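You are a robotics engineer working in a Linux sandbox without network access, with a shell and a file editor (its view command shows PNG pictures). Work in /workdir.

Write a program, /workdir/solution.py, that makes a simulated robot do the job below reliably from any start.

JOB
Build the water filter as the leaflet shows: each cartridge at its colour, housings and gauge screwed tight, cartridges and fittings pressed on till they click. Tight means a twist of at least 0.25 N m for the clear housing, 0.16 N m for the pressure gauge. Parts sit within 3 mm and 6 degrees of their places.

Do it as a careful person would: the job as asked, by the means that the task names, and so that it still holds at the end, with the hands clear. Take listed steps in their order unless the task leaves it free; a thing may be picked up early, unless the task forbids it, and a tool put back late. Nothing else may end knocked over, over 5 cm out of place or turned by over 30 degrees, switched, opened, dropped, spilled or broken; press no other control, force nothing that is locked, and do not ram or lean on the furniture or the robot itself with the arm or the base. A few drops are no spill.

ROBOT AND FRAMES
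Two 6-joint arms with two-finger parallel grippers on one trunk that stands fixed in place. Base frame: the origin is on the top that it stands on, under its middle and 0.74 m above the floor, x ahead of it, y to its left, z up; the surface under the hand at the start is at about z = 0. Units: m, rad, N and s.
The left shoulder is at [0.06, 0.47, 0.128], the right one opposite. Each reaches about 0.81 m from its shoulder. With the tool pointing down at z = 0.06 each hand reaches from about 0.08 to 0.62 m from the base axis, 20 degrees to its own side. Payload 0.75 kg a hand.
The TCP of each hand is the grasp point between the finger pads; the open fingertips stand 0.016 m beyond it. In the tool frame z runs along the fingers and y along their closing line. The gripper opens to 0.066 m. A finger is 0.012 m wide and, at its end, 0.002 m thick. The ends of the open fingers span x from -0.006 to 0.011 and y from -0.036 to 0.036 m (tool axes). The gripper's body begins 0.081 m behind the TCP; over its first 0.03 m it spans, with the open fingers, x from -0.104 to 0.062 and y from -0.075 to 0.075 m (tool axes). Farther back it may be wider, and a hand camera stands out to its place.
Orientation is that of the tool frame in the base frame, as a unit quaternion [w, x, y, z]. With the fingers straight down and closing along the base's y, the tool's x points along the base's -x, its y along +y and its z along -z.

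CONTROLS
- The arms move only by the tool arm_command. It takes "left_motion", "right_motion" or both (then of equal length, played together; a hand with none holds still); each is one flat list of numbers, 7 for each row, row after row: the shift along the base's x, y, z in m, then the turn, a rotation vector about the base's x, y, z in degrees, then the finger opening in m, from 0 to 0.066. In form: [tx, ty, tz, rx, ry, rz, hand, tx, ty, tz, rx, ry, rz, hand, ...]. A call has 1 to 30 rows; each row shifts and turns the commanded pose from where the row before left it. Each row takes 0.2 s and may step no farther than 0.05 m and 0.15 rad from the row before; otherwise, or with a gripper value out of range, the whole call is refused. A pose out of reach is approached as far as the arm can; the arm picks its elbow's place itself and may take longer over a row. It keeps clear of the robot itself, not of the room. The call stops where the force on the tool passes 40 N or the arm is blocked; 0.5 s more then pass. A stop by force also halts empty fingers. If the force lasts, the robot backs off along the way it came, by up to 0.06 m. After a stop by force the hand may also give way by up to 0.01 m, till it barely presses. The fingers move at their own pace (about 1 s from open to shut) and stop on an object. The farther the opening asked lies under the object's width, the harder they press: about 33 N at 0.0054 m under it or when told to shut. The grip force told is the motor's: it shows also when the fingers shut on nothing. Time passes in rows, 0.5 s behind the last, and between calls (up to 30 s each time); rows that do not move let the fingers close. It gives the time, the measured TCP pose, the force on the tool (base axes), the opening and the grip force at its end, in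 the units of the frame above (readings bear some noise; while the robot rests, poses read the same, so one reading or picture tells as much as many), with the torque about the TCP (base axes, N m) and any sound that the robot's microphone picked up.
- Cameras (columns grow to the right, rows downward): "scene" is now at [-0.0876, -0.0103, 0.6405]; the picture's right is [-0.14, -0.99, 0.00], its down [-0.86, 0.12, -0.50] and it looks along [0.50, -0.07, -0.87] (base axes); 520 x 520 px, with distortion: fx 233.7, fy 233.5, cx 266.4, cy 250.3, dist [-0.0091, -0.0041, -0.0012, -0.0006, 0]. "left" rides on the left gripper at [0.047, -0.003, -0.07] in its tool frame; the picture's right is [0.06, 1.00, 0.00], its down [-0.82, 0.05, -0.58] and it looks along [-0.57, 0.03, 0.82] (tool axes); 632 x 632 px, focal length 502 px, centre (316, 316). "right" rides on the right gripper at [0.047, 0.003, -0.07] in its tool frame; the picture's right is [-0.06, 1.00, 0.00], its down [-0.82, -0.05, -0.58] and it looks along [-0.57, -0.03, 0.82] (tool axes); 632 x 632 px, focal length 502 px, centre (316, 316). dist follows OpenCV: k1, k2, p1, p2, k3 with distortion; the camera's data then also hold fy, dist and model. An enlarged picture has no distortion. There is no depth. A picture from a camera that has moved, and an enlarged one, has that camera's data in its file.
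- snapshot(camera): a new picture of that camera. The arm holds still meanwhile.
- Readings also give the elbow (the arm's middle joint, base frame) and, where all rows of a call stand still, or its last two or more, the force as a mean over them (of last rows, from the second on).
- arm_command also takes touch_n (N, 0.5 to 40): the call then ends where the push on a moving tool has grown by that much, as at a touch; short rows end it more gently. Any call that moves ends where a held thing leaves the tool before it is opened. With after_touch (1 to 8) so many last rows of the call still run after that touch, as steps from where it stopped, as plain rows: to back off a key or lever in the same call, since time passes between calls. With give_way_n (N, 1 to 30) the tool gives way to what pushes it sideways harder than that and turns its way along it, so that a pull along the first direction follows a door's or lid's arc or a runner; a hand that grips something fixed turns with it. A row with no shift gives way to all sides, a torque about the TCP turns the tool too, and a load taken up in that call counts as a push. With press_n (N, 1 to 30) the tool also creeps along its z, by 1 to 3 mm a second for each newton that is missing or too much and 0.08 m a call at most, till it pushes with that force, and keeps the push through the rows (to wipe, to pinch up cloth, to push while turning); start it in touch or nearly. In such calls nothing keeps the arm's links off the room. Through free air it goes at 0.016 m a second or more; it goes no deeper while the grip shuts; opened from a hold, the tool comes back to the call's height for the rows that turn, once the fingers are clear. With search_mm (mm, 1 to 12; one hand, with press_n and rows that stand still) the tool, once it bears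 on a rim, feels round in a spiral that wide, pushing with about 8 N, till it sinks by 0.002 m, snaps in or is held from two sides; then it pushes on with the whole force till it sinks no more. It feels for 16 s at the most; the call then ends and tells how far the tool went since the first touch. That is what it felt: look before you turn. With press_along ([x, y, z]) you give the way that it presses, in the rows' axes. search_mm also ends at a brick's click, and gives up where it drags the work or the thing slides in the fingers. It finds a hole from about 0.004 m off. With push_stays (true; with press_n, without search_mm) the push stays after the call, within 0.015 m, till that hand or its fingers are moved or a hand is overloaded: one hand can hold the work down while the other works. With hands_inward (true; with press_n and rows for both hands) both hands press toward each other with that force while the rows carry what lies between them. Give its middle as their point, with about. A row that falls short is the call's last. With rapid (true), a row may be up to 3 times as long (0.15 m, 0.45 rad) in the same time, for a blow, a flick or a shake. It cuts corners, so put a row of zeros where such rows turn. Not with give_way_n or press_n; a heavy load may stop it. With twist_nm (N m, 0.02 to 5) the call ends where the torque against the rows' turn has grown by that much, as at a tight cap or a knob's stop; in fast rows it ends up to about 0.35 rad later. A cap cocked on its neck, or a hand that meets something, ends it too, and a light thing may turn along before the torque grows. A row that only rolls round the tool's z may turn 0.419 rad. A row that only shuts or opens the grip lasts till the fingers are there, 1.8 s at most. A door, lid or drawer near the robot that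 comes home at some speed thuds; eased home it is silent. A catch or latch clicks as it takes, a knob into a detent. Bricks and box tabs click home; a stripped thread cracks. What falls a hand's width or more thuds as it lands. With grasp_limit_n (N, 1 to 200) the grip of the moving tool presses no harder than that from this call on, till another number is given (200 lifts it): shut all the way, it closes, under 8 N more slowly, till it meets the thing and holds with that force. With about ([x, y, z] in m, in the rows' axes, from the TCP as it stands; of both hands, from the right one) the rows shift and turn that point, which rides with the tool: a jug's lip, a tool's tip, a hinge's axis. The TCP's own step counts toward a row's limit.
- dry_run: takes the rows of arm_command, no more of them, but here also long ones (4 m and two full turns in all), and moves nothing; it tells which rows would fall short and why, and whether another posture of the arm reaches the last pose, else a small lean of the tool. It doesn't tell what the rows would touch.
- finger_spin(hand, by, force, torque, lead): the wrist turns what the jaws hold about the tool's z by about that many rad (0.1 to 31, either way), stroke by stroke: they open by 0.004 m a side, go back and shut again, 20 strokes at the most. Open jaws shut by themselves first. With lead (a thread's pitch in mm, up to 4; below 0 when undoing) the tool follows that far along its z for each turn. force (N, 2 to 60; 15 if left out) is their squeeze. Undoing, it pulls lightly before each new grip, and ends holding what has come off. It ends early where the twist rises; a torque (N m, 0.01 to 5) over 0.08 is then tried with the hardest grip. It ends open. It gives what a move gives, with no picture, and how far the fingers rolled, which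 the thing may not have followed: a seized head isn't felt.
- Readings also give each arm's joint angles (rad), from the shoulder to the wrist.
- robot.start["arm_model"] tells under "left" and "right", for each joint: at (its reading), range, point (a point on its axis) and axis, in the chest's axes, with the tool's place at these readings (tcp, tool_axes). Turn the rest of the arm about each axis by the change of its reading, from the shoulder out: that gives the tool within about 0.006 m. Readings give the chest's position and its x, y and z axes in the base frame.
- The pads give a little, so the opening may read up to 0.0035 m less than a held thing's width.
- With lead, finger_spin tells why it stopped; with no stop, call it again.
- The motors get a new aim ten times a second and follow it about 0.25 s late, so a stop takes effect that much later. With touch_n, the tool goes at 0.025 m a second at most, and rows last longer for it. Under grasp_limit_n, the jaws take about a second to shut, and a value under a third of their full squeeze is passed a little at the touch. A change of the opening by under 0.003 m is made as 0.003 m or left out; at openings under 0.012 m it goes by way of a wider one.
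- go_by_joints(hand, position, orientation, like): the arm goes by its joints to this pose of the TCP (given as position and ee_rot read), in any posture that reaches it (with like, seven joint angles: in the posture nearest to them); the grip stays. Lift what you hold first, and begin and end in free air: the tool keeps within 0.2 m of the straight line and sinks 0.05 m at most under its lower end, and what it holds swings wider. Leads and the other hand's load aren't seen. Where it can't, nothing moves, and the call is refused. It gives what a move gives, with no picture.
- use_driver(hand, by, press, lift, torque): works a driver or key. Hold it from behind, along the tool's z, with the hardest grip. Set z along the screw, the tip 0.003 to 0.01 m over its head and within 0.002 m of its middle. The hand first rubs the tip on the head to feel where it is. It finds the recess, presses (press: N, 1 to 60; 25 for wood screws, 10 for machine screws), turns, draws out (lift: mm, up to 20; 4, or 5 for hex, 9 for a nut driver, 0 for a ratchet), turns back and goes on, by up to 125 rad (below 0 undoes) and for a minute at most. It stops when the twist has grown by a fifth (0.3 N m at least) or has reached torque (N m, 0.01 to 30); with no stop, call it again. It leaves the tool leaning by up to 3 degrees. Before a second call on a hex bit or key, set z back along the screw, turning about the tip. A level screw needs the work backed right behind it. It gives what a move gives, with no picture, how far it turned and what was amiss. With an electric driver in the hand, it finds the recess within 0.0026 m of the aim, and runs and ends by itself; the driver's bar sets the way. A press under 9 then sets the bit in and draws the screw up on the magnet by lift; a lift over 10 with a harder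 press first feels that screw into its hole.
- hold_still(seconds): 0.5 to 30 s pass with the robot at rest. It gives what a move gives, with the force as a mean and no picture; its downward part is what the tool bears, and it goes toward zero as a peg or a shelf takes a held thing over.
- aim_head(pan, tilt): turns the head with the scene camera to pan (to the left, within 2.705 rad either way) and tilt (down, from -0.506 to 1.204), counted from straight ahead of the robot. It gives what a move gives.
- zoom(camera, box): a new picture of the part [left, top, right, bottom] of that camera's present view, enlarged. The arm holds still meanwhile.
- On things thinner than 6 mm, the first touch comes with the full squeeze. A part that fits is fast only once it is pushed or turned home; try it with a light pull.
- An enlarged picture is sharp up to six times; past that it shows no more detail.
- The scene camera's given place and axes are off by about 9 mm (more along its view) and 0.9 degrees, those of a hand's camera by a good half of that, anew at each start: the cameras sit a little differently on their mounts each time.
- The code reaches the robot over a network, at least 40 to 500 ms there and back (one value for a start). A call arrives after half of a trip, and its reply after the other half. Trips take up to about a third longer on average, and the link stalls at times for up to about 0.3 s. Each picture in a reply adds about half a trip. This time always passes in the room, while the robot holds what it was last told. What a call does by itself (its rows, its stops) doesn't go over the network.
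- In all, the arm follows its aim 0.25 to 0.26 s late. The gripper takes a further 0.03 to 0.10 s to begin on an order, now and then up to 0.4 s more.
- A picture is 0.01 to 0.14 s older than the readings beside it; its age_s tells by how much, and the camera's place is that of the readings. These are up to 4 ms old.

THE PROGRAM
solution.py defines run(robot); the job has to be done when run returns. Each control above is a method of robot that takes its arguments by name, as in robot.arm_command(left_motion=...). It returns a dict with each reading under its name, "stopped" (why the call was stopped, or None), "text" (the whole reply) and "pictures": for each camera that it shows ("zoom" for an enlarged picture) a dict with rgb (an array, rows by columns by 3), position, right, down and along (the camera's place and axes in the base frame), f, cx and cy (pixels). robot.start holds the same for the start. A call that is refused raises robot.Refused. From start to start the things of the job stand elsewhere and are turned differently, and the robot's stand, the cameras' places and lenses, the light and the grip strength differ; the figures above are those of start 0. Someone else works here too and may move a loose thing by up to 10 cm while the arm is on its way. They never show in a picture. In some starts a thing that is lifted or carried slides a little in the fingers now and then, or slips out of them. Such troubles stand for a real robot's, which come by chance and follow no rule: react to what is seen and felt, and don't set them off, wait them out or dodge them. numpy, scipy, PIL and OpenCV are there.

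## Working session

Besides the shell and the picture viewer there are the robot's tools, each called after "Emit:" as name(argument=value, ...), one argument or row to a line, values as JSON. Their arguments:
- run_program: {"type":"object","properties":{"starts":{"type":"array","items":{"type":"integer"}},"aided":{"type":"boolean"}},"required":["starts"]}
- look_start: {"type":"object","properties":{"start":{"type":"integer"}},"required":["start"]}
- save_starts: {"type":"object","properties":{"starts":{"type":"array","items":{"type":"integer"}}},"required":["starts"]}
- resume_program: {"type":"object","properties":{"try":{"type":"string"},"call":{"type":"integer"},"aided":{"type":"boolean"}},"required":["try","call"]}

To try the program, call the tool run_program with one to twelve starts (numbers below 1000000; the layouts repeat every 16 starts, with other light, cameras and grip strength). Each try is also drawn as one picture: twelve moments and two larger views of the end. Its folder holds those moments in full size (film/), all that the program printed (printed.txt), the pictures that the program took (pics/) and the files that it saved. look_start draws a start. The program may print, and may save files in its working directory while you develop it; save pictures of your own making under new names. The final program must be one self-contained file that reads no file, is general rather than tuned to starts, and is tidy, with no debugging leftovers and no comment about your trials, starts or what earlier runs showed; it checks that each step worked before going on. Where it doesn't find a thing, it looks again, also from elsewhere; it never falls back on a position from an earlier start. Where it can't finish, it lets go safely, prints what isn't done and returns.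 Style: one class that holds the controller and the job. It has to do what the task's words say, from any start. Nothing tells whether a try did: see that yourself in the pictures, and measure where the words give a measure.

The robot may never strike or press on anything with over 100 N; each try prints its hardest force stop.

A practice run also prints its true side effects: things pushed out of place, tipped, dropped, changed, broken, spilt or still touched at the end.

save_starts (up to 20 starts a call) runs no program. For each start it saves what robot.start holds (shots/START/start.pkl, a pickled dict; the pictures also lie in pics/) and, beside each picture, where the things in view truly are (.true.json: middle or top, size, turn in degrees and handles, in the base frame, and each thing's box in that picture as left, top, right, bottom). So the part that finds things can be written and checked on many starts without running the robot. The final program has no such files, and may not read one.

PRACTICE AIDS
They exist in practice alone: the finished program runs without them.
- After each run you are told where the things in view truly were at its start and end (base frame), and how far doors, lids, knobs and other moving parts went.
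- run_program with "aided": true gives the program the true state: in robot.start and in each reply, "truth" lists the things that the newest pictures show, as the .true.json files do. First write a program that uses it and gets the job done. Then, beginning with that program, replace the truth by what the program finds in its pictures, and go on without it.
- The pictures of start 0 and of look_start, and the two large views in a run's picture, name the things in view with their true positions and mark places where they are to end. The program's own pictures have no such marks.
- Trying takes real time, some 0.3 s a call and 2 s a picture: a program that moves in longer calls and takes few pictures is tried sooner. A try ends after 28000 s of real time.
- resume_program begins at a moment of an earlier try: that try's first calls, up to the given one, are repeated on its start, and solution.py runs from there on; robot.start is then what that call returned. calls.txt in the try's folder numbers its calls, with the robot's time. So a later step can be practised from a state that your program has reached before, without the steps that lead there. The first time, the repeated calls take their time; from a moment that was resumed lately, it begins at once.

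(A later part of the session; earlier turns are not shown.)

```bash
cd /workdir; cat src/d_arm.py src/e_seeing.py
```

```text
# ---------------------------------------------------------------- the robot at work

class Setback(Exception):
    """A step did not go as planned."""


class FilterBuilder:
    def __init__(self, robot):
        self.robot = robot
        self.reading = dict(robot.start)
        self.arms = [self.new_arm('left', -1), self.new_arm('right', 1)]
        self.scene_fix = np.eye(4)
        self.tiles = self.base_box = self.base = self.leaflet = None
        self.parts = []
        self.clicked = False

    def new_arm(self, hand, side):
        """An arm's state: `told` is the arm as its readings have it, `errors` its calibration."""
        stand = pose([0.06, -0.47 * side, 0.128])
        arm = SimpleNamespace(hand=hand, side=side, stand=stand, told=SimpleNamespace(side=side, stand=stand),
                              errors=np.zeros((3, 6)), opening=WIDEST, load=None, hold=None, parked=False, wood=None,
                              fingers=None, finger_quality=-np.inf, shunned=[])
        self.forget_aim(arm)
        return arm

    # ------------------------------------------------------------ moving

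    def call(self, control, **arguments):
        try:
            reply = getattr(self.robot, control)(**arguments)
        except self.robot.Refused as refusal:
            raise Setback(f'{control} was refused: {refusal}') from refusal
        self.reading.update(reply)
        for sound in re.findall('snap|click|pop', reply['text'].partition('heard:')[2].partition('\n')[0]):
            self.clicked = sound != 'pop'
        return reply

    def read(self, arm):
        return pose(self.reading[arm.hand + '_position'],
                    Rotation.from_quat(np.roll(self.reading[arm.hand + '_ee_rot'], -1)).as_matrix())

    def joints(self, arm):
        return inverse(arm.told, self.read(arm)) + arm.errors[0]

    def tool(self, arm):
        return forward(arm, self.joints(arm))

    def width(self, arm):
        return self.reading[arm.hand + '_grip_width']

    def forget_aim(self, arm):
        arm.aim, arm.bias = self.read(arm), np.zeros(6)

    def send(self, arm, rows, **options):
        """Plays rows; a stop, a short row or a press leaves the robot's aim where the hand is."""
        arm.parked = False
        for i in range(0, len(rows), 30):
            reply = self.call('arm_command', **{arm.hand + '_motion': np.ravel(rows[i:i + 30]).tolist()}, **options)
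            reply['stopped'] = reply['stopped'] or ('out of reach' if 'out of reach' in reply['text'] else None)
            if reply['stopped'] or 'press_n' in options:
                self.forget_aim(arm)
                break
        return reply

    def wait(self, arm, rows=1, **options):
        return self.send(arm, [[0] * 6 + [arm.opening]] * rows, **options)

    def fingers(self, arm, opening):
        arm.opening = opening
        self.wait(arm)

    def press(self, arm, force, **options):
        """Presses straight down and eases off again."""
        self.wait(arm, 12, press_n=force, press_along=[0, 0, -1], **options)
        if force > 5:
            self.wait(arm, 5, press_n=3, press_along=[0, 0, -1])

    def roll(self, arm, angle, step=0.41, **options):
        """Turns the wrist alone, clockwise seen from behind; tells why it stopped early, if it did."""
        count = 1 + int(abs(angle) / step)
        row = [0, 0, 0, *np.degrees(arm.aim[:3, 2] * angle / count), arm.opening]
        arm.aim = spun(arm.aim, angle)
        return self.send(arm, [row] * count, **options)['stopped']

    def twist(self, arm):
        return -self.read(arm)[:3, 2] @ self.reading[arm.hand + '_wrist_torque']

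    def lag(self, arm):
        return inverse(arm.told, arm.aim) - inverse(arm.told, self.read(arm))

    def move(self, arm, *goals, step=0.04):
        """Moves through the goals, leading each joint by its sag and by its friction play."""
        path = joint_path(arm, self.joints(arm), goals, step)
        lag, aims = self.lag(arm), [arm.aim]
        for q, way in zip(path[1:], np.diff(path, axis=0)):
            lag = lag + (arm.bias + np.sign(way) * PLAY - lag) * ramp(abs(way), 0, rad(0.06)) ** 2
            aims.append(forward(arm.told, q - arm.errors[0] + lag))
        arm.aim = aims[-1]
        stopped = self.send(arm, [[*row, arm.opening] for row in rows_through(np.array(aims), step)])['stopped']
        if stopped and 'left the tool' in stopped and not arm.load:
            return self.move(arm, *goals, step=step)
        if stopped:
            arm.shunned.append(goals[-1])
            raise Setback(f'the {arm.hand} arm stopped: {stopped}')
        lag = self.lag(arm)
        arm.bias = np.clip(arm.bias, lag - PLAY, lag + PLAY)
        if step <= 0.008:
            sliding = (self.joints(arm) - path[0]) * np.sign(way) > rad(0.15)
            arm.bias[sliding] = (lag - np.sign(way) * PLAY)[sliding]

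    def settle(self, arm, goal, aside=0.001, upright=0.0012, tries=10):
        """Brings the load's foot, or else the fingertips, to where the goal has them; gives the error that is left.
        Small errors are trimmed by the elbow and the wrist alone, which have the least play."""
        point, errors = origin(arm.hold) if arm.load else FINGERTIPS, []
        while True:
            q = self.joints(arm)
            points = place(forward(arm, q + 1e-4 * np.eye(7, 6)), point)[:, 0]
            errors.append(error := points[6] - place(goal, point)[0])
            leeway = max(len(errors) / 4, 1)
            stuck = len(errors) > 2 and norm(error) > 0.0025 and norm(error - errors[-3]) < 0.001
            if (norm(error[:2]) < leeway * aside and abs(error[2]) < leeway * upright or len(errors) > tries
                    or stuck or self.reading[arm.hand + '_ft_force'][2] > 7 and error[2] > upright):
                return error
            if norm(error) > 0.008 or lean(inv(goal) @ self.tool(arm)) > rad(2.5):
                self.move(arm, goal, step=0.004)
            else:
                slopes = (points[2:5] - points[6]).T / 1e-4
                first = int(abs(error[2]) < 0.7 * upright)
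                q[2 + first:5] -= 0.9 * np.linalg.solve(slopes[:3 - first, first:], error[:3 - first])
                self.move(arm, forward(arm, q), step=0.003)

    # ------------------------------------------------------------ seeing with the hands

    @staticmethod
    def camera_pose(arm, view, errors):
        """Where a hand's camera truly was, given the errors of the joints, its mount and the arm's stand."""
        true = SimpleNamespace(side=arm.side, stand=nudged(arm.told.stand, errors[2]))
        return forward(true, view.joints + errors[0]) @ view.mount @ nudged(np.eye(4), errors[1])

    def look(self, arm):
        """A view from the hand at rest, with the fingers masked out."""
        self.wait(arm, 2)
        view = make_view(self.call('snapshot', camera=arm.hand)['pictures'][arm.hand], arm.wood)
        arm.wood = view.wood
        view.joints, view.mount = inverse(arm.told, self.read(arm)), inv(self.read(arm)) @ view.T
        view.T = self.camera_pose(arm, view, arm.errors)
        fingers = np.zeros_like(view.open)
        for side in (-1, 1):
            points = finger_points(self.width(arm), side, 9)
            cover(fingers, project(view, place(self.tool(arm), points[points[:, 2] > -0.045])))
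        view.open = 1 - cv2.dilate(fingers, np.ones((15, 15), 'u1'))
        return view

    def viewpoints(self, arm, targets, yaws, tilts, heights):
        """The safe tool poses, at these heights, from which the hand's camera looks at one of the targets."""
        index, yaw, tilt, height = grid(range(len(targets)), rad(yaws), rad(tilts), heights).T
        target = np.array(targets)[index.astype(int)]
        T = tool_pose(target, bearing(arm, target) + yaw, tilt)
        eye, along = place(T, CAMERA)[:, 0], T[:, :3, :3] @ CAMERA_AXIS
        T = shifted(T, target - eye - along * ((2 * target[:, 2] - eye[:, 2] - height) / along[:, 2])[:, None])
        T = T[reaches(arm, T) & (norm(T[:, :2, 3], axis=1) > 0.17)]
        return T[self.clearance(arm, T, hand_points(WIDEST)) > 0.028]

    def look_from(self, arm, T):
        arm.opening = WIDEST
        self.travel(arm, T)
        return self.look(arm)

    def register(self, view, shift, tilt):
        """Where the base shows in a view whose camera is only roughly placed, and how well it does."""
        T, _ = search(view, BASE, self.base, [2.5 * shift, 2.5 * shift, 0, 0, 0, 2 * tilt])
        T = refine(view, BASE, T, [shift] * 3 + [tilt] * 3, widths=(14, 10, 6, 4, 2))
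        return T, edge_score(view, edges_of(view, BASE, T), T, 1)

    def adjust(self, arm, views):
        """Fits an arm's errors so that its views show the fingers, and the base, where they are."""
        spreads = np.array([[0.02, 0.01, 0.01, 0.04, 0.04, 0.04], [0.005] * 3 + [0.008] * 3,
                            [0.02, 0.02, 0.005, 0.005, 0.005, 0.03]])
        stack = SimpleNamespace(joints=np.array([view.joints for view in views]), mount=views[0].mount)

        def misfits(x):
            errors = x.reshape(3, 6) * spreads
            return np.concatenate([x, misfit(views[0], arm.fingers, np.eye(4), stack.mount @ nudged(np.eye(4), errors[1])),
                                   *(misfit(view, view.matches, self.base, camera)
                                     for view, camera in zip(views, self.camera_pose(arm, stack, errors)))])

        x = (arm.errors / spreads).ravel()
        for scale in (20, 0.7):
            x = least_squares(misfits, x, loss='soft_l1', f_scale=scale, max_nfev=15).x
        arm.errors = x.reshape(3, 6) * spreads
        arm.stand = nudged(arm.told.stand, arm.errors[2])

    def find_fingers(self, arm, view):
        """Notes where the fingers' edges show, which tells how the camera sits on the hand."""
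        view = SimpleNamespace(**{**vars(view), 'open': np.ones_like(view.open)})
        T, quality = fit(view, FINGERS, self.tool(arm), [[0.016] * 3 + [0] * 3], [0.003] * 3 + [0.008] * 3)
        if quality > arm.finger_quality:
            arm.fingers, arm.finger_quality = match(view, FINGERS, T, 2), quality

    def calibrate(self, arm):
        """Views the base from very different postures to learn where the arm's tool and camera truly are."""
        targets = origin(self.base) + 0.04 * Z - arm.side * np.outer([0, 0.07, 0.14], Y)
        poses = self.viewpoints(arm, targets, [0, 30, -30, 60, -60, 90, -90, 120, -120], [0, 15, -20], [0.26, 0.22, 0.18])
        postures, picked = inverse(arm, poses) * [3, 3, 3, 1.5, 1.5, 0.7], [0]
        while len(picked) < 12:
            picked.append(norm(postures[:, None] - postures[picked], axis=2).min(1).argmax())
        views, good = [], []

        def take_in(view, T, quality):
            if quality > 0.5:
                view.matches = match(view, BASE, T, 2)
                good.append(view)

        for i in [0, *sorted(picked[1:], key=lambda i: abs(postures[i, 5]))]:
            with suppress(Setback):
                views.append(view := self.look_from(arm, poses[i]))
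                if len(views) < 4:
                    self.find_fingers(arm, view)
                take_in(view, *self.register(view, 0.02, 0.05))
                if good:
                    self.adjust(arm, good)
        for _ in range(2):
            good.clear()
            for view in views:
                view.T = self.camera_pose(arm, view, arm.errors)
                take_in(view, *fit(view, BASE, self.base, [[0.004, 0.004, 0, 0, 0, 0]], [0.002] * 3 + [0.005] * 3))
            if len(good) < 7 or arm.finger_quality < 0.5:
                raise Setback(f'the {arm.hand} camera does not see the base and the fingers well enough')
            self.adjust(arm, good)

    def assembly(self):
        """A model of the base with the parts that are finished on it."""
        done = [part for part in self.parts if part.done]
        whole = model(np.vstack([BASE.shape, *(moved(inv(self.base) @ part.T, part.model.shape) for part in done)]),
                      [], sum((part.model.rims for part in done), BASE.rims), BASE.lines)
        return whole, self.shapes(*done)

    def base_in(self, view):
        """The base as this view has it, which takes up what the calibration leaves."""
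        whole, others = self.assembly()
        hidden = np.zeros_like(view.open)
        for part in (arm.load for arm in self.arms if arm.load):
            if part.kind == 'ring':
                hidden[view.tints['red'] > 0.3] = 1
            else:
                for frustum in moved(part.T, part.model.shape):
                    cover(hidden, project(view, skin(frustum)))
        view.open = view.open * (1 - cv2.dilate(hidden, np.ones((5, 5), 'u1')))
        T, quality = fit(view, whole, self.base, [[0.004, 0.004, 0, 0, 0, 0], [0.015, 0.015, 0, 0, 0, 0.045]],
                         [0.002, 0.002, 0.001, 0.002, 0.002, 0.005], others=others)
        if quality < 0.3:
            raise Setback('the base is not where it was')
        return T

    # ------------------------------------------------------------ seeing from the head

    def scene_view(self, box):
        view = make_view(self.call('zoom', camera='scene', box=[float(edge) for edge in box])['pictures']['zoom'])
        view.T = self.scene_fix @ view.T
        return view

    def find_base(self):
        """Finds the base, which from then on fixes the frame, and the leaflet."""
        for pan, tilt in [(0, 1.05), (0.15, 0.95), (-0.15, 1.15)]:
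            self.call('aim_head', pan=pan, tilt=tilt)
            wide = make_view(self.call('snapshot', camera='scene')['pictures']['scene'])
            self.base = self.search_base(wide)
            middle = project(wide, origin(self.base) + 0.04 * Z)[0]
            self.base_box = [*middle - 0.29 * wide.f, *middle + 0.29 * wide.f]
            seen, quality = self.register(self.scene_view(self.base_box), 0.008, 0.016)
            if quality > 0.4:
                break
        else:
            raise Setback('the base is not in sight')
        self.base = spun(pose(origin(seen) * [1, 1, 0]), heading(seen[:3, 0]))
        self.scene_fix = self.base @ inv(seen)
        wide.T = self.scene_fix @ wide.T
        corners = project(wide, np.array([[0.2, 0.57, 0], [0.2, -0.57, 0], [0.7, 0, 0.13], [-0.02, 0, 0]]))
        (left, _), (right, _), (_, top), (_, bottom) = corners.clip(0, len(wide.open))
        self.tiles = [[x, top, x + bottom - top, bottom] for x in (left, right - bottom + top)]
        view = self.scene_view(self.tiles[0])
        poses = nudged(self.base, grid(np.arange(0.1, 0.3, 0.003), np.arange(-0.05, 0.25, 0.003), *[[0]] * 4))
        self.leaflet = poses[colour_score(view, LEAFLET, poses).argmax()]

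    @staticmethod
    def search_base(view):
        poses = nudged(np.eye(4), grid(np.arange(0.1, 0.6, 0.01), np.arange(-0.3, 0.3, 0.01), [0], [0], [0],
                                       rad(np.arange(-30, 31, 6))))
        return search(view, BASE, poses[colour_score(view, BASE, poses).argmax()], [0.02, 0.02, 0, 0, 0, 0.08])[0]

    def follow_base(self):
        """Notes where the base has been pushed to, with the parts on it."""
        self.park_all()
        whole, others = self.assembly()
        T, quality = fit(self.scene_view(self.base_box), whole, self.base, [[0.004, 0.004, 0, 0, 0, 0.02], [0.1, 0.1, 0, 0, 0, 0.3]],
                         [0.003, 0.003, 0, 0, 0, 0.015], others=others)
        if quality > 0.3:
            for part in self.parts:
                if part.seat:
                    part.T = T @ inv(self.base) @ part.T
            self.base = T

    def missing(self):
        return [kind for kind in PARTS
                if sum(p.kind == kind for p in self.parts) < sum(step.kind == kind for step in STEPS)]

    def still_there(self, part, views):
        """Whether a view shows the part at its place, or none could show it."""
        others = self.shapes(part)
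        shares = [pick(view, view.open, project(view, place(part.T, edges_of(view, part.model, part.T, others)[0])))[1].sum()
                  / len(edges_of(view, part.model, part.T)[0]) for view in views]
        view = views[int(np.argmax(shares))]
        return max(shares) < 0.4 or search(view, part.model, part.T, [0.01, 0.01, 0, 0, 0, 0], others=others)[1] > 0.25

    def detect(self, views):
        """Adds the missing parts that these views show."""
        bodies = [place(self.base, grid([-0.07, 0.07], [-0.19, 0.19], [0, 0.033])), *map(skin, moved(self.base, BASE.shape))]
        spots = grid(np.arange(-0.03, 0.7, 0.005), np.arange(-0.56, 0.56, 0.005), [0]).reshape(146, -1, 3)
        for view in views:
            explain(view, bodies, ('white', 'grey'))
            explain(view, map(skin, np.vstack([MAST[:2], self.shapes()])))
        for kind in self.missing():
            model = PARTS[kind]
            places = spots + REST_HEIGHT * Z * (kind == 'ring')
            places[self.gaps(spots + 0.02 * Z) < 0.008] = np.nan
            found = [item for view in views for item in spot(view, model, places, 5, self.shapes())]
            for T, quality in sorted(found, key=lambda item: -item[1]):
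                if quality > 0.3 and kind in self.missing() and all(norm((T - p.T)[:2, 3]) > 0.025 for p in self.parts):
                    self.parts.append(SimpleNamespace(kind=kind, model=model, T=T, seat=None, fast=False, done=False))
                    for view in views:
                        explain(view, map(skin, moved(T, model.shape)))

    def look_over(self, target):
        """A view of a place on the top from whichever hand gets there."""
        self.park_all()
        for arm in sorted(self.arms, key=lambda arm: arm.side * target[1]):
            for T in self.viewpoints(arm, [target], [0, 60, -60], [-15, 5], [0.24])[:1]:
                return self.look_from(arm, T)
        return None

    def survey(self, *wanted):
        """Brings the places of the loose parts up to date; the hands look for wanted ones that the head does not see."""
        views = [self.scene_view(box) for box in self.tiles]
        self.parts = [part for part in self.parts if part.seat or self.still_there(part, views)]
        known = len(self.parts)
        self.detect(views)
        for part in self.parts[known:]:
            view = None if part.model.round else self.look_over(origin(part.T) + part.model.skin.mean(0) * Z)
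            if view:
                self.parts = self.others(part)
                self.detect([view])
                self.park_all()
        eye = origin(views[0].T) * [1, 1, 0]
        hidden = [origin(p.T) + 0.15 * (origin(p.T) - eye) for p in self.parts if p.model.height > 0.05]
        for target in hidden + list(grid([0.12, 0.3, 0.48], [-0.38, -0.14, 0.14, 0.38], [0])):
            view = set(self.missing()) & set(wanted) and self.look_over(target)
            if view:
                self.detect([view])
                self.park_all()

    # ------------------------------------------------------------ seeing a part from close by

    def around(self, part):
        return np.vstack([self.shapes(part), moved(self.base, BASE.shape)])

    def locate(self, view, part):
        """Finds a standing part near its known place."""
        others, spin = self.around(part), 0 if part.model.round else 1
        T, quality = search(view, part.model, part.T, [0.014, 0.014, 0, 0, 0, 0.25 * spin], others=others)
        if quality < 0.2:
            self.parts = self.others(part)
            raise Setback(f'the {part.kind} is not where it was')
        part.T = refine(view, part.model, T, [0.003, 0.003, 0.002, 0, 0, 0.05 * spin], others=others)

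    def check_hold(self, arm, view):
        """Finds how the load lies in the fingers now."""
        self.check_grip(arm)
        part, tool = arm.load, self.tool(arm)
        T, spin = tool @ arm.hold, 0 if part.model.round else 1
        ahead = np.cross(tool[:3, 1], T[:3, 2])
        frame = pose(place(tool, np.array([PAD, 0, 0.01]))[0], np.c_[ahead, np.cross(T[:3, 2], ahead), T[:3, 2]])
        ring = part.kind == 'ring'
        ranges = [[0.002, 0.002, 0.002, 0, 0, 0], [0.004, 0.002, 0.004 if ring else 0.01, 0, 0.1, 0.1 * spin],
                  [0.003, 0.002, 0.004, 0, 0.1 if spin else 0.4, 0.6 * spin],
                  [0.006, 0, 0.3 * part.model.height, 0, 0.15, 0]]
        T, quality = fit(view, part.model, T, ranges, [0.002, 0.001, 0.003, 0.03 if ring else 0.005, 0.03, 0.05 * spin], frame)
        if quality < 0.15:
            raise Setback(f'the {part.kind} does not lie in the fingers as it should')
        arm.hold, part.T = inv(tool) @ T, T

    def inspect(self, arm, part):
        """Looks at a part on its seat; gives its pose in the seat's frame."""
        view = self.look(arm)
        home, spin = self.base_in(view) @ part.seat.T, 0 if part.model.round else 1
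        if part.kind == 'ring':
            way, tilt, offset, height = grid(YAWS, rad([0, 8, 16, 22, 28, 34]), [0, 0.003, 0.006, 0.01], np.arange(0, 0.023, 0.003)).T
            low = np.c_[np.cos(way), np.sin(way), 0 * way]
            poses = nudged(home, np.c_[low * offset[:, None] + np.outer(height, Z), np.cross(Z, low) * tilt[:, None]])
            poses = poses[(height > 0.028 * np.sin(tilt) - 0.002) & (offset < 0.001 + 0.02 * tilt)]
            others, edges = self.around(part), edges_of(view, part.model, home)
            rough = edge_score(view, edges, poses, 4) + colour_score(view, part.model, poses)
            fits = [refine(view, part.model, T, [0.002, 0.002, 0.003, 0.1, 0.1, 0], others=others, widths=(10, 6, 3, 2))
                    for T in poses[np.argsort(-rough)[:24:4]]]
            fits = [refine(view, part.model, home, [0.0004] * 3 + [0.005] * 3, others=others, widths=(6, 3, 2))] + [
                T for T in fits if place(inv(home) @ T, circle(0.028))[:, 2].min() > -0.003]
            qualities = [score(view, part.model, T[None], others=others)[0] + 0.12 * (T is fits[0]) for T in fits]
            T, quality = fits[int(np.argmax(qualities))], max(qualities)
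        else:
            others = self.around(part)
            T, quality = search(view, part.model, shifted(home, 0.005 * Z), [0.001, 0.001, 0.009, 0, 0, 0.4 * spin], others=others)
            T = refine(view, part.model, T, [0.0002, 0.0002, 0.005, 0.003, 0.003, 0.05 * spin], others=others)
        if quality < 0.15:
            self.parts = self.others(part)
            raise Setback(f'the {part.kind} is not on its seat')
        part.T = self.base @ part.seat.T @ inv(home) @ T
        return inv(home) @ T
```

```bash
cd /workdir; sed -n 112,144p src/b_models.py; cat src/f_planning.py src/g_job.py
```

```text
FINGERS = model(np.zeros((0, 9)), [('black', 1, grid([0, 5], [-35, 35], [0, 10])), ('black', -1, grid([0, 5], [-29, 29], [8, 14]))],
                lines=np.vstack([edge_line(FINGER[::way] * [1, side, 1], 1.8) for side in (-1, 1) for way in (-1, 1)]))

# The leaflet, from the right end of its lower edge, leans back against the window sill.
LEAFLET_WIDTH, LEAFLET_SLOPE, SILL = 0.42, 0.72, 0.17
LEAFLET = model(np.zeros((0, 9)), [('grey', 2, grid([4, 12], np.arange(15, 380, 20), [4])),
                                   ('wood', 2, grid([-5, -12], np.arange(15, 380, 20), [0])),
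                                   ('grey', 1, grid(np.arange(20, 160, 20), [6, 14], [0])),
                                   ('wood', 1, grid(np.arange(20, 160, 20), [-6, -14], [0]))])


def seat(kind, at, home, entry, yaw=0):
    """A place on the base: the height of the part's foot when it is home, and when it first meets its guide."""
    return SimpleNamespace(kind=kind, T=spun(pose(np.array([*at[:2], home]) / 1000), rad(yaw)), entry=(entry - home) / 1000)


STEPS = ([seat(kind, STUDS[kind], 33, STUDS[kind][3]) for kind in ('gauge', 'knob', 'wheel')]
         + [seat('elbow', STUDS['elbow'], 33, STUDS['elbow'][3], yaw=90)]
         + [seat('ring', at, 33, 53) for at in SOCKETS]
         + [seat(colour + ' cartridge', at, 53, 68.2) for colour, at in zip(('white', 'black', 'green'), SOCKETS)]
         + [seat('housing', SOCKETS[i], 39, 141) for i in (1, 0, 2)]
         + [seat('spout', STUDS['spout'], 33, STUDS['spout'][3], yaw=-90)])
# The twist to reach, with room for the wrist's friction, and the heights of the fingertips for turning.
THREADS = {'gauge': SimpleNamespace(twist=0.36, tips=[0.014]),
           'housing': SimpleNamespace(twist=0.5, tips=[0.104, 0.09, 0.078, 0.066])}

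MAST = np.vstack([lathe((0, 75, 52)), pipe([(0, 0, 60), (-30, 0, 260), (-80, 0, 600)], 42)])
TURRET = lathe((-128, -108, 110), (-108, 90, 70))
REST_HEIGHT, CHAMFER = 0.012, 0.001
HOVER = 0.016
RELAY_COST = 3
PUSH = 25
STROKE = rad(162)

    # ------------------------------------------------------------ planning

    def shapes(self, *skipped):
        return np.vstack([np.zeros((0, 9))] + [moved(part.T, part.model.shape) for part in self.others(*skipped)])

    def others(self, *skipped):
        return [part for part in self.parts if not any(part is other for other in skipped)]

    def gaps(self, points, *skipped):
        """Each point's distance from the room and its things, up to 0.03 m; the top and the plate may be come close to."""
        flat = points.reshape(-1, 3)
        x, y, z = place(inv(self.leaflet), flat).T
        board = np.max([0.8 * (LEAFLET_SLOPE * z - x), -y - 0.03, y - LEAFLET_WIDTH], 0)
        gap = np.min([z + 0.013, SILL - x, board, gap_to_box(flat, shifted(self.base, -0.013 * Z), PLATE)], 0).clip(None, 0.03)
        for shape in [MAST, *(moved(arm.stand, TURRET) for arm in self.arms), *np.split(moved(self.base, BASE.shape), [3, 6, 9]),
                      *(moved(part.T, part.model.shape) for part in self.others(*skipped))]:
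            ends, margin = shape[:, :6].reshape(-1, 3), shape[:, 6:8].max() + 0.03
            near = np.flatnonzero(z < ends[:, 2].max() + 0.035)
            near = near[((flat[near] > ends.min(0) - margin) & (flat[near] < ends.max(0) + margin)).all(1)]
            gap[near] = np.minimum(gap[near], gap_to_shape(flat[near], shape))
        return gap.reshape(points.shape[:-1])

    def clearance(self, arm, poses, points, *skipped):
        """For each tool pose, how near these points of the tool and the arm's links come to anything."""
        elbow = elbow_of(arm, inverse(arm, poses))
        links = np.concatenate([np.linspace(0.3 * origin(arm.stand) + 0.7 * elbow, elbow, 2, axis=-2),
                                np.linspace(elbow, wrist_of(poses), 6, axis=-2)], -2)
        links = [links + 0.035 * way for way in (-Z, X, -X, Y, -Y)]
        return self.gaps(np.concatenate([place(poses, points), *links], -2), *skipped).min(-1)

    def travel(self, arm, goal):
        """Goes to the goal by the shortest of several ways that keeps the arm and its load clear."""
        start, q = self.tool(arm), self.joints(arm)
        points = hand_points(max(arm.opening, self.width(arm)))
        if arm.load:
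            points = np.vstack([points, place(arm.hold, arm.load.model.skin), place(arm.hold, circle(0.012))])

        def rising(T, height):
            return [drawn_in(arm, shifted(T, rise * Z)) for rise in np.linspace(0, height - T[2, 3], 4)[1:] if rise > 0.002]

        def route(height, detour):
            up, down = rising(start, height), [*rising(goal, height)[::-1], goal]
            middle = forward(arm, (inverse(arm, [start, *up][-1]) + inverse(arm, down[0])) / 2)
            legs = [up, [drawn_in(arm, shifted(middle, detour)), down[0]], down[1:]]
            poses = forward(arm, joint_path(arm, q, sum(legs, []), 0.018))
            steps = np.diff(origin(poses), axis=0)
            gap = self.clearance(arm, poses, points, arm.load)
            risk = ((0.03 - np.minimum(gap[1:], gap[:-1])) / 0.008) ** 2 @ norm(steps[:, :2], axis=1)
            barred = gap.min() < min(gap[0], gap[-1], 0.008) - 0.002 or not reaches(arm, poses[len(poses) // 2])
            return norm(steps, axis=1).sum() + risk + 10 * barred + 8 * (1 - reaches(arm, poses).mean()), legs

        heights = np.arange(min(start[2, 3], goal[2, 3]), 0.37, 0.03)
        cost, legs = min((route(height, 0 * Z) for height in heights), key=lambda item: item[0])
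        if cost > 10:
            cost, legs = min((route(height, detour) for height in heights[::2] for detour in circle(0.09, 0.03)),
                             key=lambda item: item[0])
        if cost > 10 or not reaches(arm, goal):
            arm.shunned.append(goal)
            raise Setback(f'the {arm.hand} arm has no clear way')
        for leg in filter(None, legs):
            self.move(arm, *leg)

    def park_all(self):
        for arm in self.arms:
            if not arm.parked:
                self.travel(arm, self.parking(arm))
                arm.parked = True

    @staticmethod
    def parking(arm):
        return tool_pose([0.24, -0.5 * arm.side, 0.27], 0)

    def burdens(self, arm, part, grasps, opening, standoffs, lift):
        """What each tool pose at a part costs, with its way in and out and a lift; infinite where it is barred."""
        way = np.array([backed(grasps, share * standoffs[:, None]) for share in (0, 0.5, 1)])
        able = reaches(arm, way[::2]).all(0) & reaches(arm, shifted(grasps, lift * Z))
        way = way[:, able]
        gap = self.clearance(arm, way, hand_points(opening), part).min(0)
        costs = np.full(able.shape, np.inf)
        costs[able] = np.where(gap > 0.002, (ramp(gap, 0.016, 0) * 3.2) ** 2 + 0.4 * ramp(stretch(arm, way[0]), 0.57, 0.6)
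                               + 0.06 * inverse(arm, way[0])[:, 5] ** 2, np.inf)
        for T in arm.shunned:
            costs += 4 * ramp(norm(place(grasps, PALM) - place(T, PALM), axis=-1).mean(-1), 0.09, 0.03)
        return costs

    def grasp_costs(self, arm, part, T, lift=0.015):
        """The cost of every grasp of a part that stands at T, by grip and yaw."""
        return self.burdens(arm, part, T @ part.model.grasps, part.model.opening, part.model.standoffs, lift)

    @staticmethod
    def pairings(model, taking, giving):
        """Costs by grip, yaw of the grasp, and the part's turn from taking to giving."""
        return np.stack([model.costs + taking + np.roll(giving, -k, 1) for k in range(len(YAWS))], -1)

    def free_spots(self, part):
        """Places on the top in front of or beside the base with room all round."""
        spots = grid(np.arange(0.14, self.base[0, 3] + 0.07, 0.04), np.arange(-0.36, 0.37, 0.04), [0])
        room = self.gaps(spots[:, None] + np.vstack([circle(r, 0.018, 12) for r in (0.01, 0.04)]), part).min(1)
        return spots[(room > 0.015) & (gap_to_box(spots, self.base, PLATE) > 0.06) & (abs(spots[:, 1]) < spots[:, 0] + 0.1)]

    def plan(self, seat):
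        """The best next carry toward filling the seat: straight to it, or to a spot where the part can be taken anew."""
        parts = [part for part in self.parts if part.kind == seat.kind and not part.seat]
        if not parts:
            raise Setback(f'no loose {seat.kind} is in sight')
        model, T, plans = parts[0].model, self.base @ seat.T, []
        dropped = seat.entry + 0.008 if seat.kind == 'ring' else 0
        steep = np.where(abs(model.tilts) > model.steepest, np.inf, 0)[:, None]
        giving = [self.grasp_costs(arm, parts[0], shifted(T, dropped * Z), seat.entry + HOVER - dropped) + steep
                  for arm in self.arms]
        takers = [(part, arm, self.grasp_costs(arm, part, part.T)) for part in parts for arm in self.arms]

        def offer(part, arm, costs, target, seat):
            grip, yaw, spin = np.unravel_index(costs.argmin(), costs.shape)
            plans.append(SimpleNamespace(cost=costs.min(), part=part, arm=arm, seat=seat, target=spun(target, YAWS[spin]),
                                         grasp=model.grasps[grip, yaw], standoff=model.standoffs[grip]))

        keyed = 0 if model.round else np.where(YAWS == 0, 0, np.inf)
        for part, arm, taking in takers:
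            offer(part, arm, self.pairings(model, taking, giving[arm.side > 0]) + keyed, T, seat)
        if min(plan.cost for plan in plans) > RELAY_COST + 1 and seat.kind != 'ring':
            takers = sorted(takers, key=lambda item: self.pairings(model, item[2], np.zeros_like(item[2])).min())[:2]
            for spot in sorted(self.free_spots(parts[0]), key=lambda spot: norm(spot - origin(T)))[:30]:
                there = [self.grasp_costs(arm, takers[0][0], pose(spot)) for arm in self.arms]
                onward = np.min([self.pairings(model, b, a).min((0, 1)) for a, b in zip(there, giving)], 0)
                for part, arm, taking in takers:
                    costs = self.pairings(model, taking, there[arm.side > 0]) + (onward.min() if model.round else onward)
                    offer(part, arm, costs + RELAY_COST, pose(spot), None)
        best = min(plans, key=lambda plan: plan.cost)
        if np.isinf(best.cost):
            raise Setback(f'no grasp brings the {seat.kind} to its place')
        return best

    def plan_turning(self, part):
        """The arm, the upright grasp and the pose to come from for screwing a part that stands on its thread."""
        options = []
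        for arm, tips, tilt in itertools.product(self.arms, THREADS[part.kind].tips, rad([0, 2, 4, 6])):
            yaw = bearing(arm, origin(part.T))
            grasp = backed(tool_pose(origin(part.T) + (tips + 0.008) * Z, yaw, tilt), TIP - 0.008)
            standoff = part.model.height - tips + 0.024
            starts = backed(tool_pose(origin(grasp), yaw, rad(np.arange(0, 41, 8))), standoff)
            sweep = self.gaps(place(spun(grasp, YAWS), hand_points(part.model.width + 0.008)), part).min()
            if reaches(arm, grasp) and reaches(arm, starts).any() and sweep > 0:
                cost = np.degrees(tilt) - 10 * tips + 3 * ramp(sweep, 0.008, 0) + stretch(arm, grasp)
                options.append((cost, arm, inv(part.T) @ grasp, inv(part.T) @ starts[np.argmax(stretch(arm, starts) < REACH - 0.004)]))
        if not options:
            raise Setback(f'no hand can turn the {part.kind}')
        return min(options, key=lambda option: option[0])[1:]

    def plan_push(self, part, point, opening, yaw_costs=0):
        """The arm and the tool pose that put the fingertips on this point from above."""
        tilts = TILTS[:7, None]
        poses = backed(tool_pose(point, YAWS, tilts), TIP) @ pose(-PAD * X)
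        costs = np.array([self.burdens(arm, part, shifted(poses, 0.02 * Z), opening, np.full(len(tilts), 0.04), 0)
                          + (tilts / 0.2) ** 2 + yaw_costs for arm in self.arms])
        if np.isinf(costs.min()):
            raise Setback(f'no hand can push the {part.kind} home')
        side, tilt, yaw = np.unravel_index(costs.argmin(), costs.shape)
        return self.arms[side], poses[tilt, yaw]

    # ------------------------------------------------------------ handling

    def close_in(self, arm, start, goal):
        """Goes from start to goal in ever slower stages; gives the error that is left."""
        way = forward(arm, joint_path(arm, inverse(arm, start), [goal], 0.001))
        self.move(arm, way[len(way) // 8], way[-min(17, len(way) // 2)])
        self.move(arm, way[-5], step=0.006)
        return self.settle(arm, goal, aside=0.0015)

    def approach(self, arm, part, grasp, start):
        """Brings the open fingers round a part by sight; grasp and start are tool poses in the part's frame."""
        arm.opening = part.model.opening
        for _ in range(3):
            self.travel(arm, drawn_in(arm, part.T @ start))
            before = origin(part.T)
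            self.locate(self.look(arm), part)
            if norm(origin(part.T) - before) < 0.008:
                break
        if norm(self.close_in(arm, drawn_in(arm, part.T @ start), part.T @ grasp)) > 0.005:
            arm.shunned.append(part.T @ grasp)
            self.move(arm, drawn_in(arm, part.T @ start))
            raise Setback(f'the fingers did not get round the {part.kind}')

    def holds(self, arm, part):
        return -0.005 < self.width(arm) - part.model.width < 0.004 and self.width(arm) > 0.003

    def check_grip(self, arm):
        if not self.holds(arm, arm.load):
            raise Setback(f'the {arm.load.kind} is not in the fingers')

    def take(self, arm, part, grasp, standoff):
        self.approach(arm, part, grasp, backed(grasp, standoff))
        self.fingers(arm, 0)
        arm.load, arm.hold = part, inv(self.tool(arm)) @ part.T
        arm.hold[1, 3] += inv(grasp)[1, 3] - arm.hold[1, 3]
        self.check_grip(arm)

    def carry(self, arm, target, height):
        """Brings the load to this height over the target and looks at it there; gives the view."""
        for _ in range(3):
            self.travel(arm, drawn_in(arm, shifted(target, height * Z) @ inv(arm.hold)))
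            view, expected = self.look(arm), place(self.tool(arm) @ arm.hold, arm.load.model.skin)
            self.check_hold(arm, view)
            if norm(place(arm.load.T, arm.load.model.skin) - expected, axis=1).max() < 0.007:
                break
        return view

    def lower(self, arm, target, height, **tolerances):
        """Lowers the load till its foot is at this height over the target; gives the error that is left."""
        goal = shifted(target, height * Z) @ inv(arm.hold)
        if self.tool(arm)[2, 3] > goal[2, 3] + 0.007:
            self.move(arm, shifted(goal, 0.004 * Z), step=0.006)
        return self.settle(arm, goal, **tolerances)

    def withdraw(self, arm, start, distance):
        """Lifts the load, or draws the empty hand back along its fingers, slowly till it has come free."""
        way = Z if arm.load else -start[:3, 2]
        for _ in range(4):
            self.move(arm, drawn_in(arm, shifted(start, 0.015 * way)), step=0.006)
            if (origin(self.tool(arm)) - origin(start)) @ way > 0.009:
                break
        if distance:
            self.move(arm, drawn_in(arm, shifted(start, distance * way)))

    def release(self, arm, standoff):
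        part, grasp = arm.load, self.tool(arm)
        part.T, arm.load = grasp @ arm.hold, None
        self.fingers(arm, part.model.opening)
        self.withdraw(arm, grasp, standoff)

    def set_down(self, arm, target, standoff):
        """Sets the load down from just over the target."""
        part = arm.load
        self.lower(arm, target, 0.005, aside=0.004, upright=0.002)
        self.press(arm, 1.5)
        self.release(arm, standoff)
        part.T = shifted(target, (part.T - target)[:3, 3] * [1, 1, 0])

    # ------------------------------------------------------------ mounting

    def mount(self, arm, seat, target, standoff):
        """Sets the load on its seat and lets go of it."""
        part, on_base = arm.load, inv(self.base) @ target
        for spiral in (3, 4, 5):
            view = self.carry(arm, self.base @ on_base, seat.entry + HOVER + 0.022 * (seat.kind == 'ring'))
            if self.insert(arm, seat, self.base_in(view) @ on_base, spiral):
                part.seat = seat
                self.release(arm, standoff)
                self.judge(arm, part)
                return
            self.withdraw(arm, self.tool(arm), 0)
        raise Setback(f'the {seat.kind} does not go onto its seat')

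    def insert(self, arm, seat, target, spiral):
        """Lowers the load onto its guide and presses it home unless it has a thread; tells whether it went on."""
        self.lower(arm, target, seat.entry + 0.003, aside=0.0008)
        self.check_grip(arm)
        if seat.kind == 'ring':
            self.lower(arm, target, seat.entry - 0.001, tries=1)
            return True
        if seat.kind == 'housing':
            if self.lower(arm, target, seat.entry - 0.012, aside=0.003, upright=0.004, tries=2)[2] > 0.006:
                self.press(arm, 6, search_mm=6)
            self.lower(arm, target, 0.018, upright=0.002)
        for feel in ({}, {'search_mm': spiral}):
            self.press(arm, 5, **feel)
            if not self.clicked:
                self.check_hold(arm, self.look(arm))
            if self.clicked or (inv(target) @ arm.load.T)[2, 3] < min(seat.entry, 0.014) - 0.0025:
                if not self.clicked and seat.kind not in THREADS:
                    self.press(arm, PUSH)
                return True
        return False

    def judge(self, arm, part):
        """Looks at a part on its seat and notes whether it is finished."""
        part.fast |= self.clicked
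        T = self.inspect(arm, part)
        if part.kind == 'ring':
            part.done = T[2, 3] < 0.002 and lean(T) < rad(4)
        else:
            part.done = part.fast and T[2, 3] < 0.004 and (part.model.round or abs(heading(T[:3, 0])) < rad(3.5))
        if part.done:
            part.T = spun(self.base @ part.seat.T, heading(T[:3, 0]))

    def stroke_ring(self, part):
        """Strokes a ring that hangs askew on its socket outward and down by its high side."""
        axis, opening = part.T[:3, 2], 0.048
        arm, goal = self.plan_push(part, origin(self.base @ part.seat.T) + 0.007 * Z, opening,
                                   12 * np.cos(YAWS - heading(axis)) ** 2)
        out = goal[:3, 1] * -np.sign(goal[:3, 1] @ axis)
        touch = origin(part.T) + 0.0245 * (out - out @ axis * axis) + 0.006 * axis
        first = shifted(goal, touch + 0.003 * Z - place(goal, FINGERTIPS)[0] - (opening / 2 + 0.001) * out)
        self.reach_down(arm, first, opening)
        rim = shifted(goal, min(0.018, first[2, 3] - goal[2, 3] - 0.007) * Z + 0.001 * out)
        self.move(arm, shifted(first, -0.004 * Z), rim, step=0.003)
        self.settle(arm, goal, aside=0.002, upright=0.002, tries=3)
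        self.withdraw(arm, goal, 0.06)
        self.judge(arm, part)

    def push_home(self, part):
        """Pushes a part down its seat with the fingertips."""
        arm, goal = self.plan_push(part, origin(part.T) + (part.model.height + 0.002) * Z, 0.004)
        self.reach_down(arm, goal, 0.004)
        self.press(arm, PUSH)
        self.withdraw(arm, goal, 0.05)
        self.fingers(arm, part.model.opening)
        self.judge(arm, part)

    def align(self, part):
        """Takes hold of a fitting on its seat, turns it the right way and presses it home."""
        costs = np.array([part.model.costs + self.grasp_costs(arm, part, part.T, 0) for arm in self.arms])
        if np.isinf(costs.min()):
            raise Setback(f'no hand can take hold of the {part.kind}')
        side, grip, yaw = np.unravel_index(costs.argmin(), costs.shape)
        arm, standoff = self.arms[side], part.model.standoffs[grip]
        self.take(arm, part, part.model.grasps[grip, yaw], standoff)
        for _ in range(3):
            view = self.look(arm)
            self.check_hold(arm, view)
            error = heading((inv(self.base_in(view) @ part.seat.T) @ part.T)[:3, 0])
            if abs(error) < rad(1.5):
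                break
            self.move(arm, spun(part.T, -error) @ inv(arm.hold), step=0.006)
        self.press(arm, PUSH)
        self.release(arm, standoff)
        self.judge(arm, part)

    def reach_down(self, arm, goal, opening):
        start, arm.opening = drawn_in(arm, backed(goal, 0.04)), opening
        self.travel(arm, start)
        self.close_in(arm, start, goal)

    def screw(self, part):
        """Turns a part down its thread, stroke by stroke, till the twist asked for is reached."""
        arm, grasp, start = self.plan_turning(part)
        self.approach(arm, part, grasp, start)
        for _ in range(6):
            self.roll(arm, -STROKE - arm.side * self.joints(arm)[5])
            self.fingers(arm, 0)
            gripped = self.holds(arm, part)
            stopped = gripped and self.roll(arm, STROKE - 0.1 - arm.side * self.joints(arm)[5], step=0.09, twist_nm=0.2)
            part.fast = bool(stopped) and self.tighten(arm, THREADS[part.kind].twist)
            self.fingers(arm, part.model.opening)
            if stopped or not gripped:
                self.move(arm, part.T @ grasp)
            if part.fast or not gripped:
                break
        self.move(arm, part.T @ grasp)
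        self.move(arm, drawn_in(arm, part.T @ start))
        self.judge(arm, part)

    def tighten(self, arm, twist):
        """Turns on in small steps; tells whether the wrist comes to bear this twist."""
        for _ in range(9):
            self.roll(arm, 0.025)
            if self.twist(arm) > twist:
                return True
        return False

    # ------------------------------------------------------------ the job

    def advance(self, seat):
        """Does the next thing that the seat needs."""
        part = next((part for part in self.parts if part.seat is seat), None)
        self.clicked = False
        self.follow_base()
        if part:
            finish = {'gauge': self.screw, 'housing': self.screw, 'ring': self.stroke_ring, 'elbow': self.align, 'spout': self.align}
            finish.get(part.kind, self.push_home)(part)
            return
        self.survey(seat.kind)
        plan = self.plan(seat)
        self.take(plan.arm, plan.part, plan.grasp, plan.standoff)
        self.withdraw(plan.arm, self.tool(plan.arm), 0)
        if plan.seat:
            self.mount(plan.arm, seat, plan.target, plan.standoff)
        else:
            self.carry(plan.arm, plan.target, HOVER)
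            self.set_down(plan.arm, plan.target, plan.standoff)

    def filled(self, seat):
        return any(part.seat is seat and part.done for part in self.parts)

    def free_hands(self):
        """Sets down whatever a hand still holds."""
        for arm in self.arms:
            if arm.load and self.holds(arm, arm.load):
                spots = spun(pose(self.free_spots(arm.load))[:, None], YAWS)
                costs = self.burdens(arm, arm.load, spots @ inv(arm.hold), arm.load.model.opening, np.full(len(spots), 0.06), HOVER)
                target = spots[np.unravel_index(costs.argmin(), costs.shape)]
                self.travel(arm, shifted(target, HOVER * Z) @ inv(arm.hold))
                self.set_down(arm, target, 0.06)
            elif arm.load:
                part = arm.load
                self.release(arm, 0.05)
                self.parts = self.others(part)

    def fill(self, seat):
        for _ in range(10):
            if self.filled(seat):
                return True
            try:
                self.free_hands()
                self.advance(seat)
            except Setback as setback:
                print(f'{seat.kind}: {setback}')
        return self.filled(seat)

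    def prepare(self):
        for arm in self.arms:
            self.move(arm, shifted(self.tool(arm), max(0.26 - self.tool(arm)[2, 3], 0) * Z), self.parking(arm))
            arm.parked = True
        self.find_base()
        self.detect([self.scene_view(box) for box in self.tiles])
        for arm in self.arms:
            self.calibrate(arm)
            self.park_all()
        self.parts = []
        self.survey(*PARTS)

    def build(self):
        self.prepare()
        for seat in STEPS:
            if not self.fill(seat):
                print('not done:', seat.kind)
                break
        self.free_hands()
        self.park_all()


def run(robot):
    FilterBuilder(robot).build()
```

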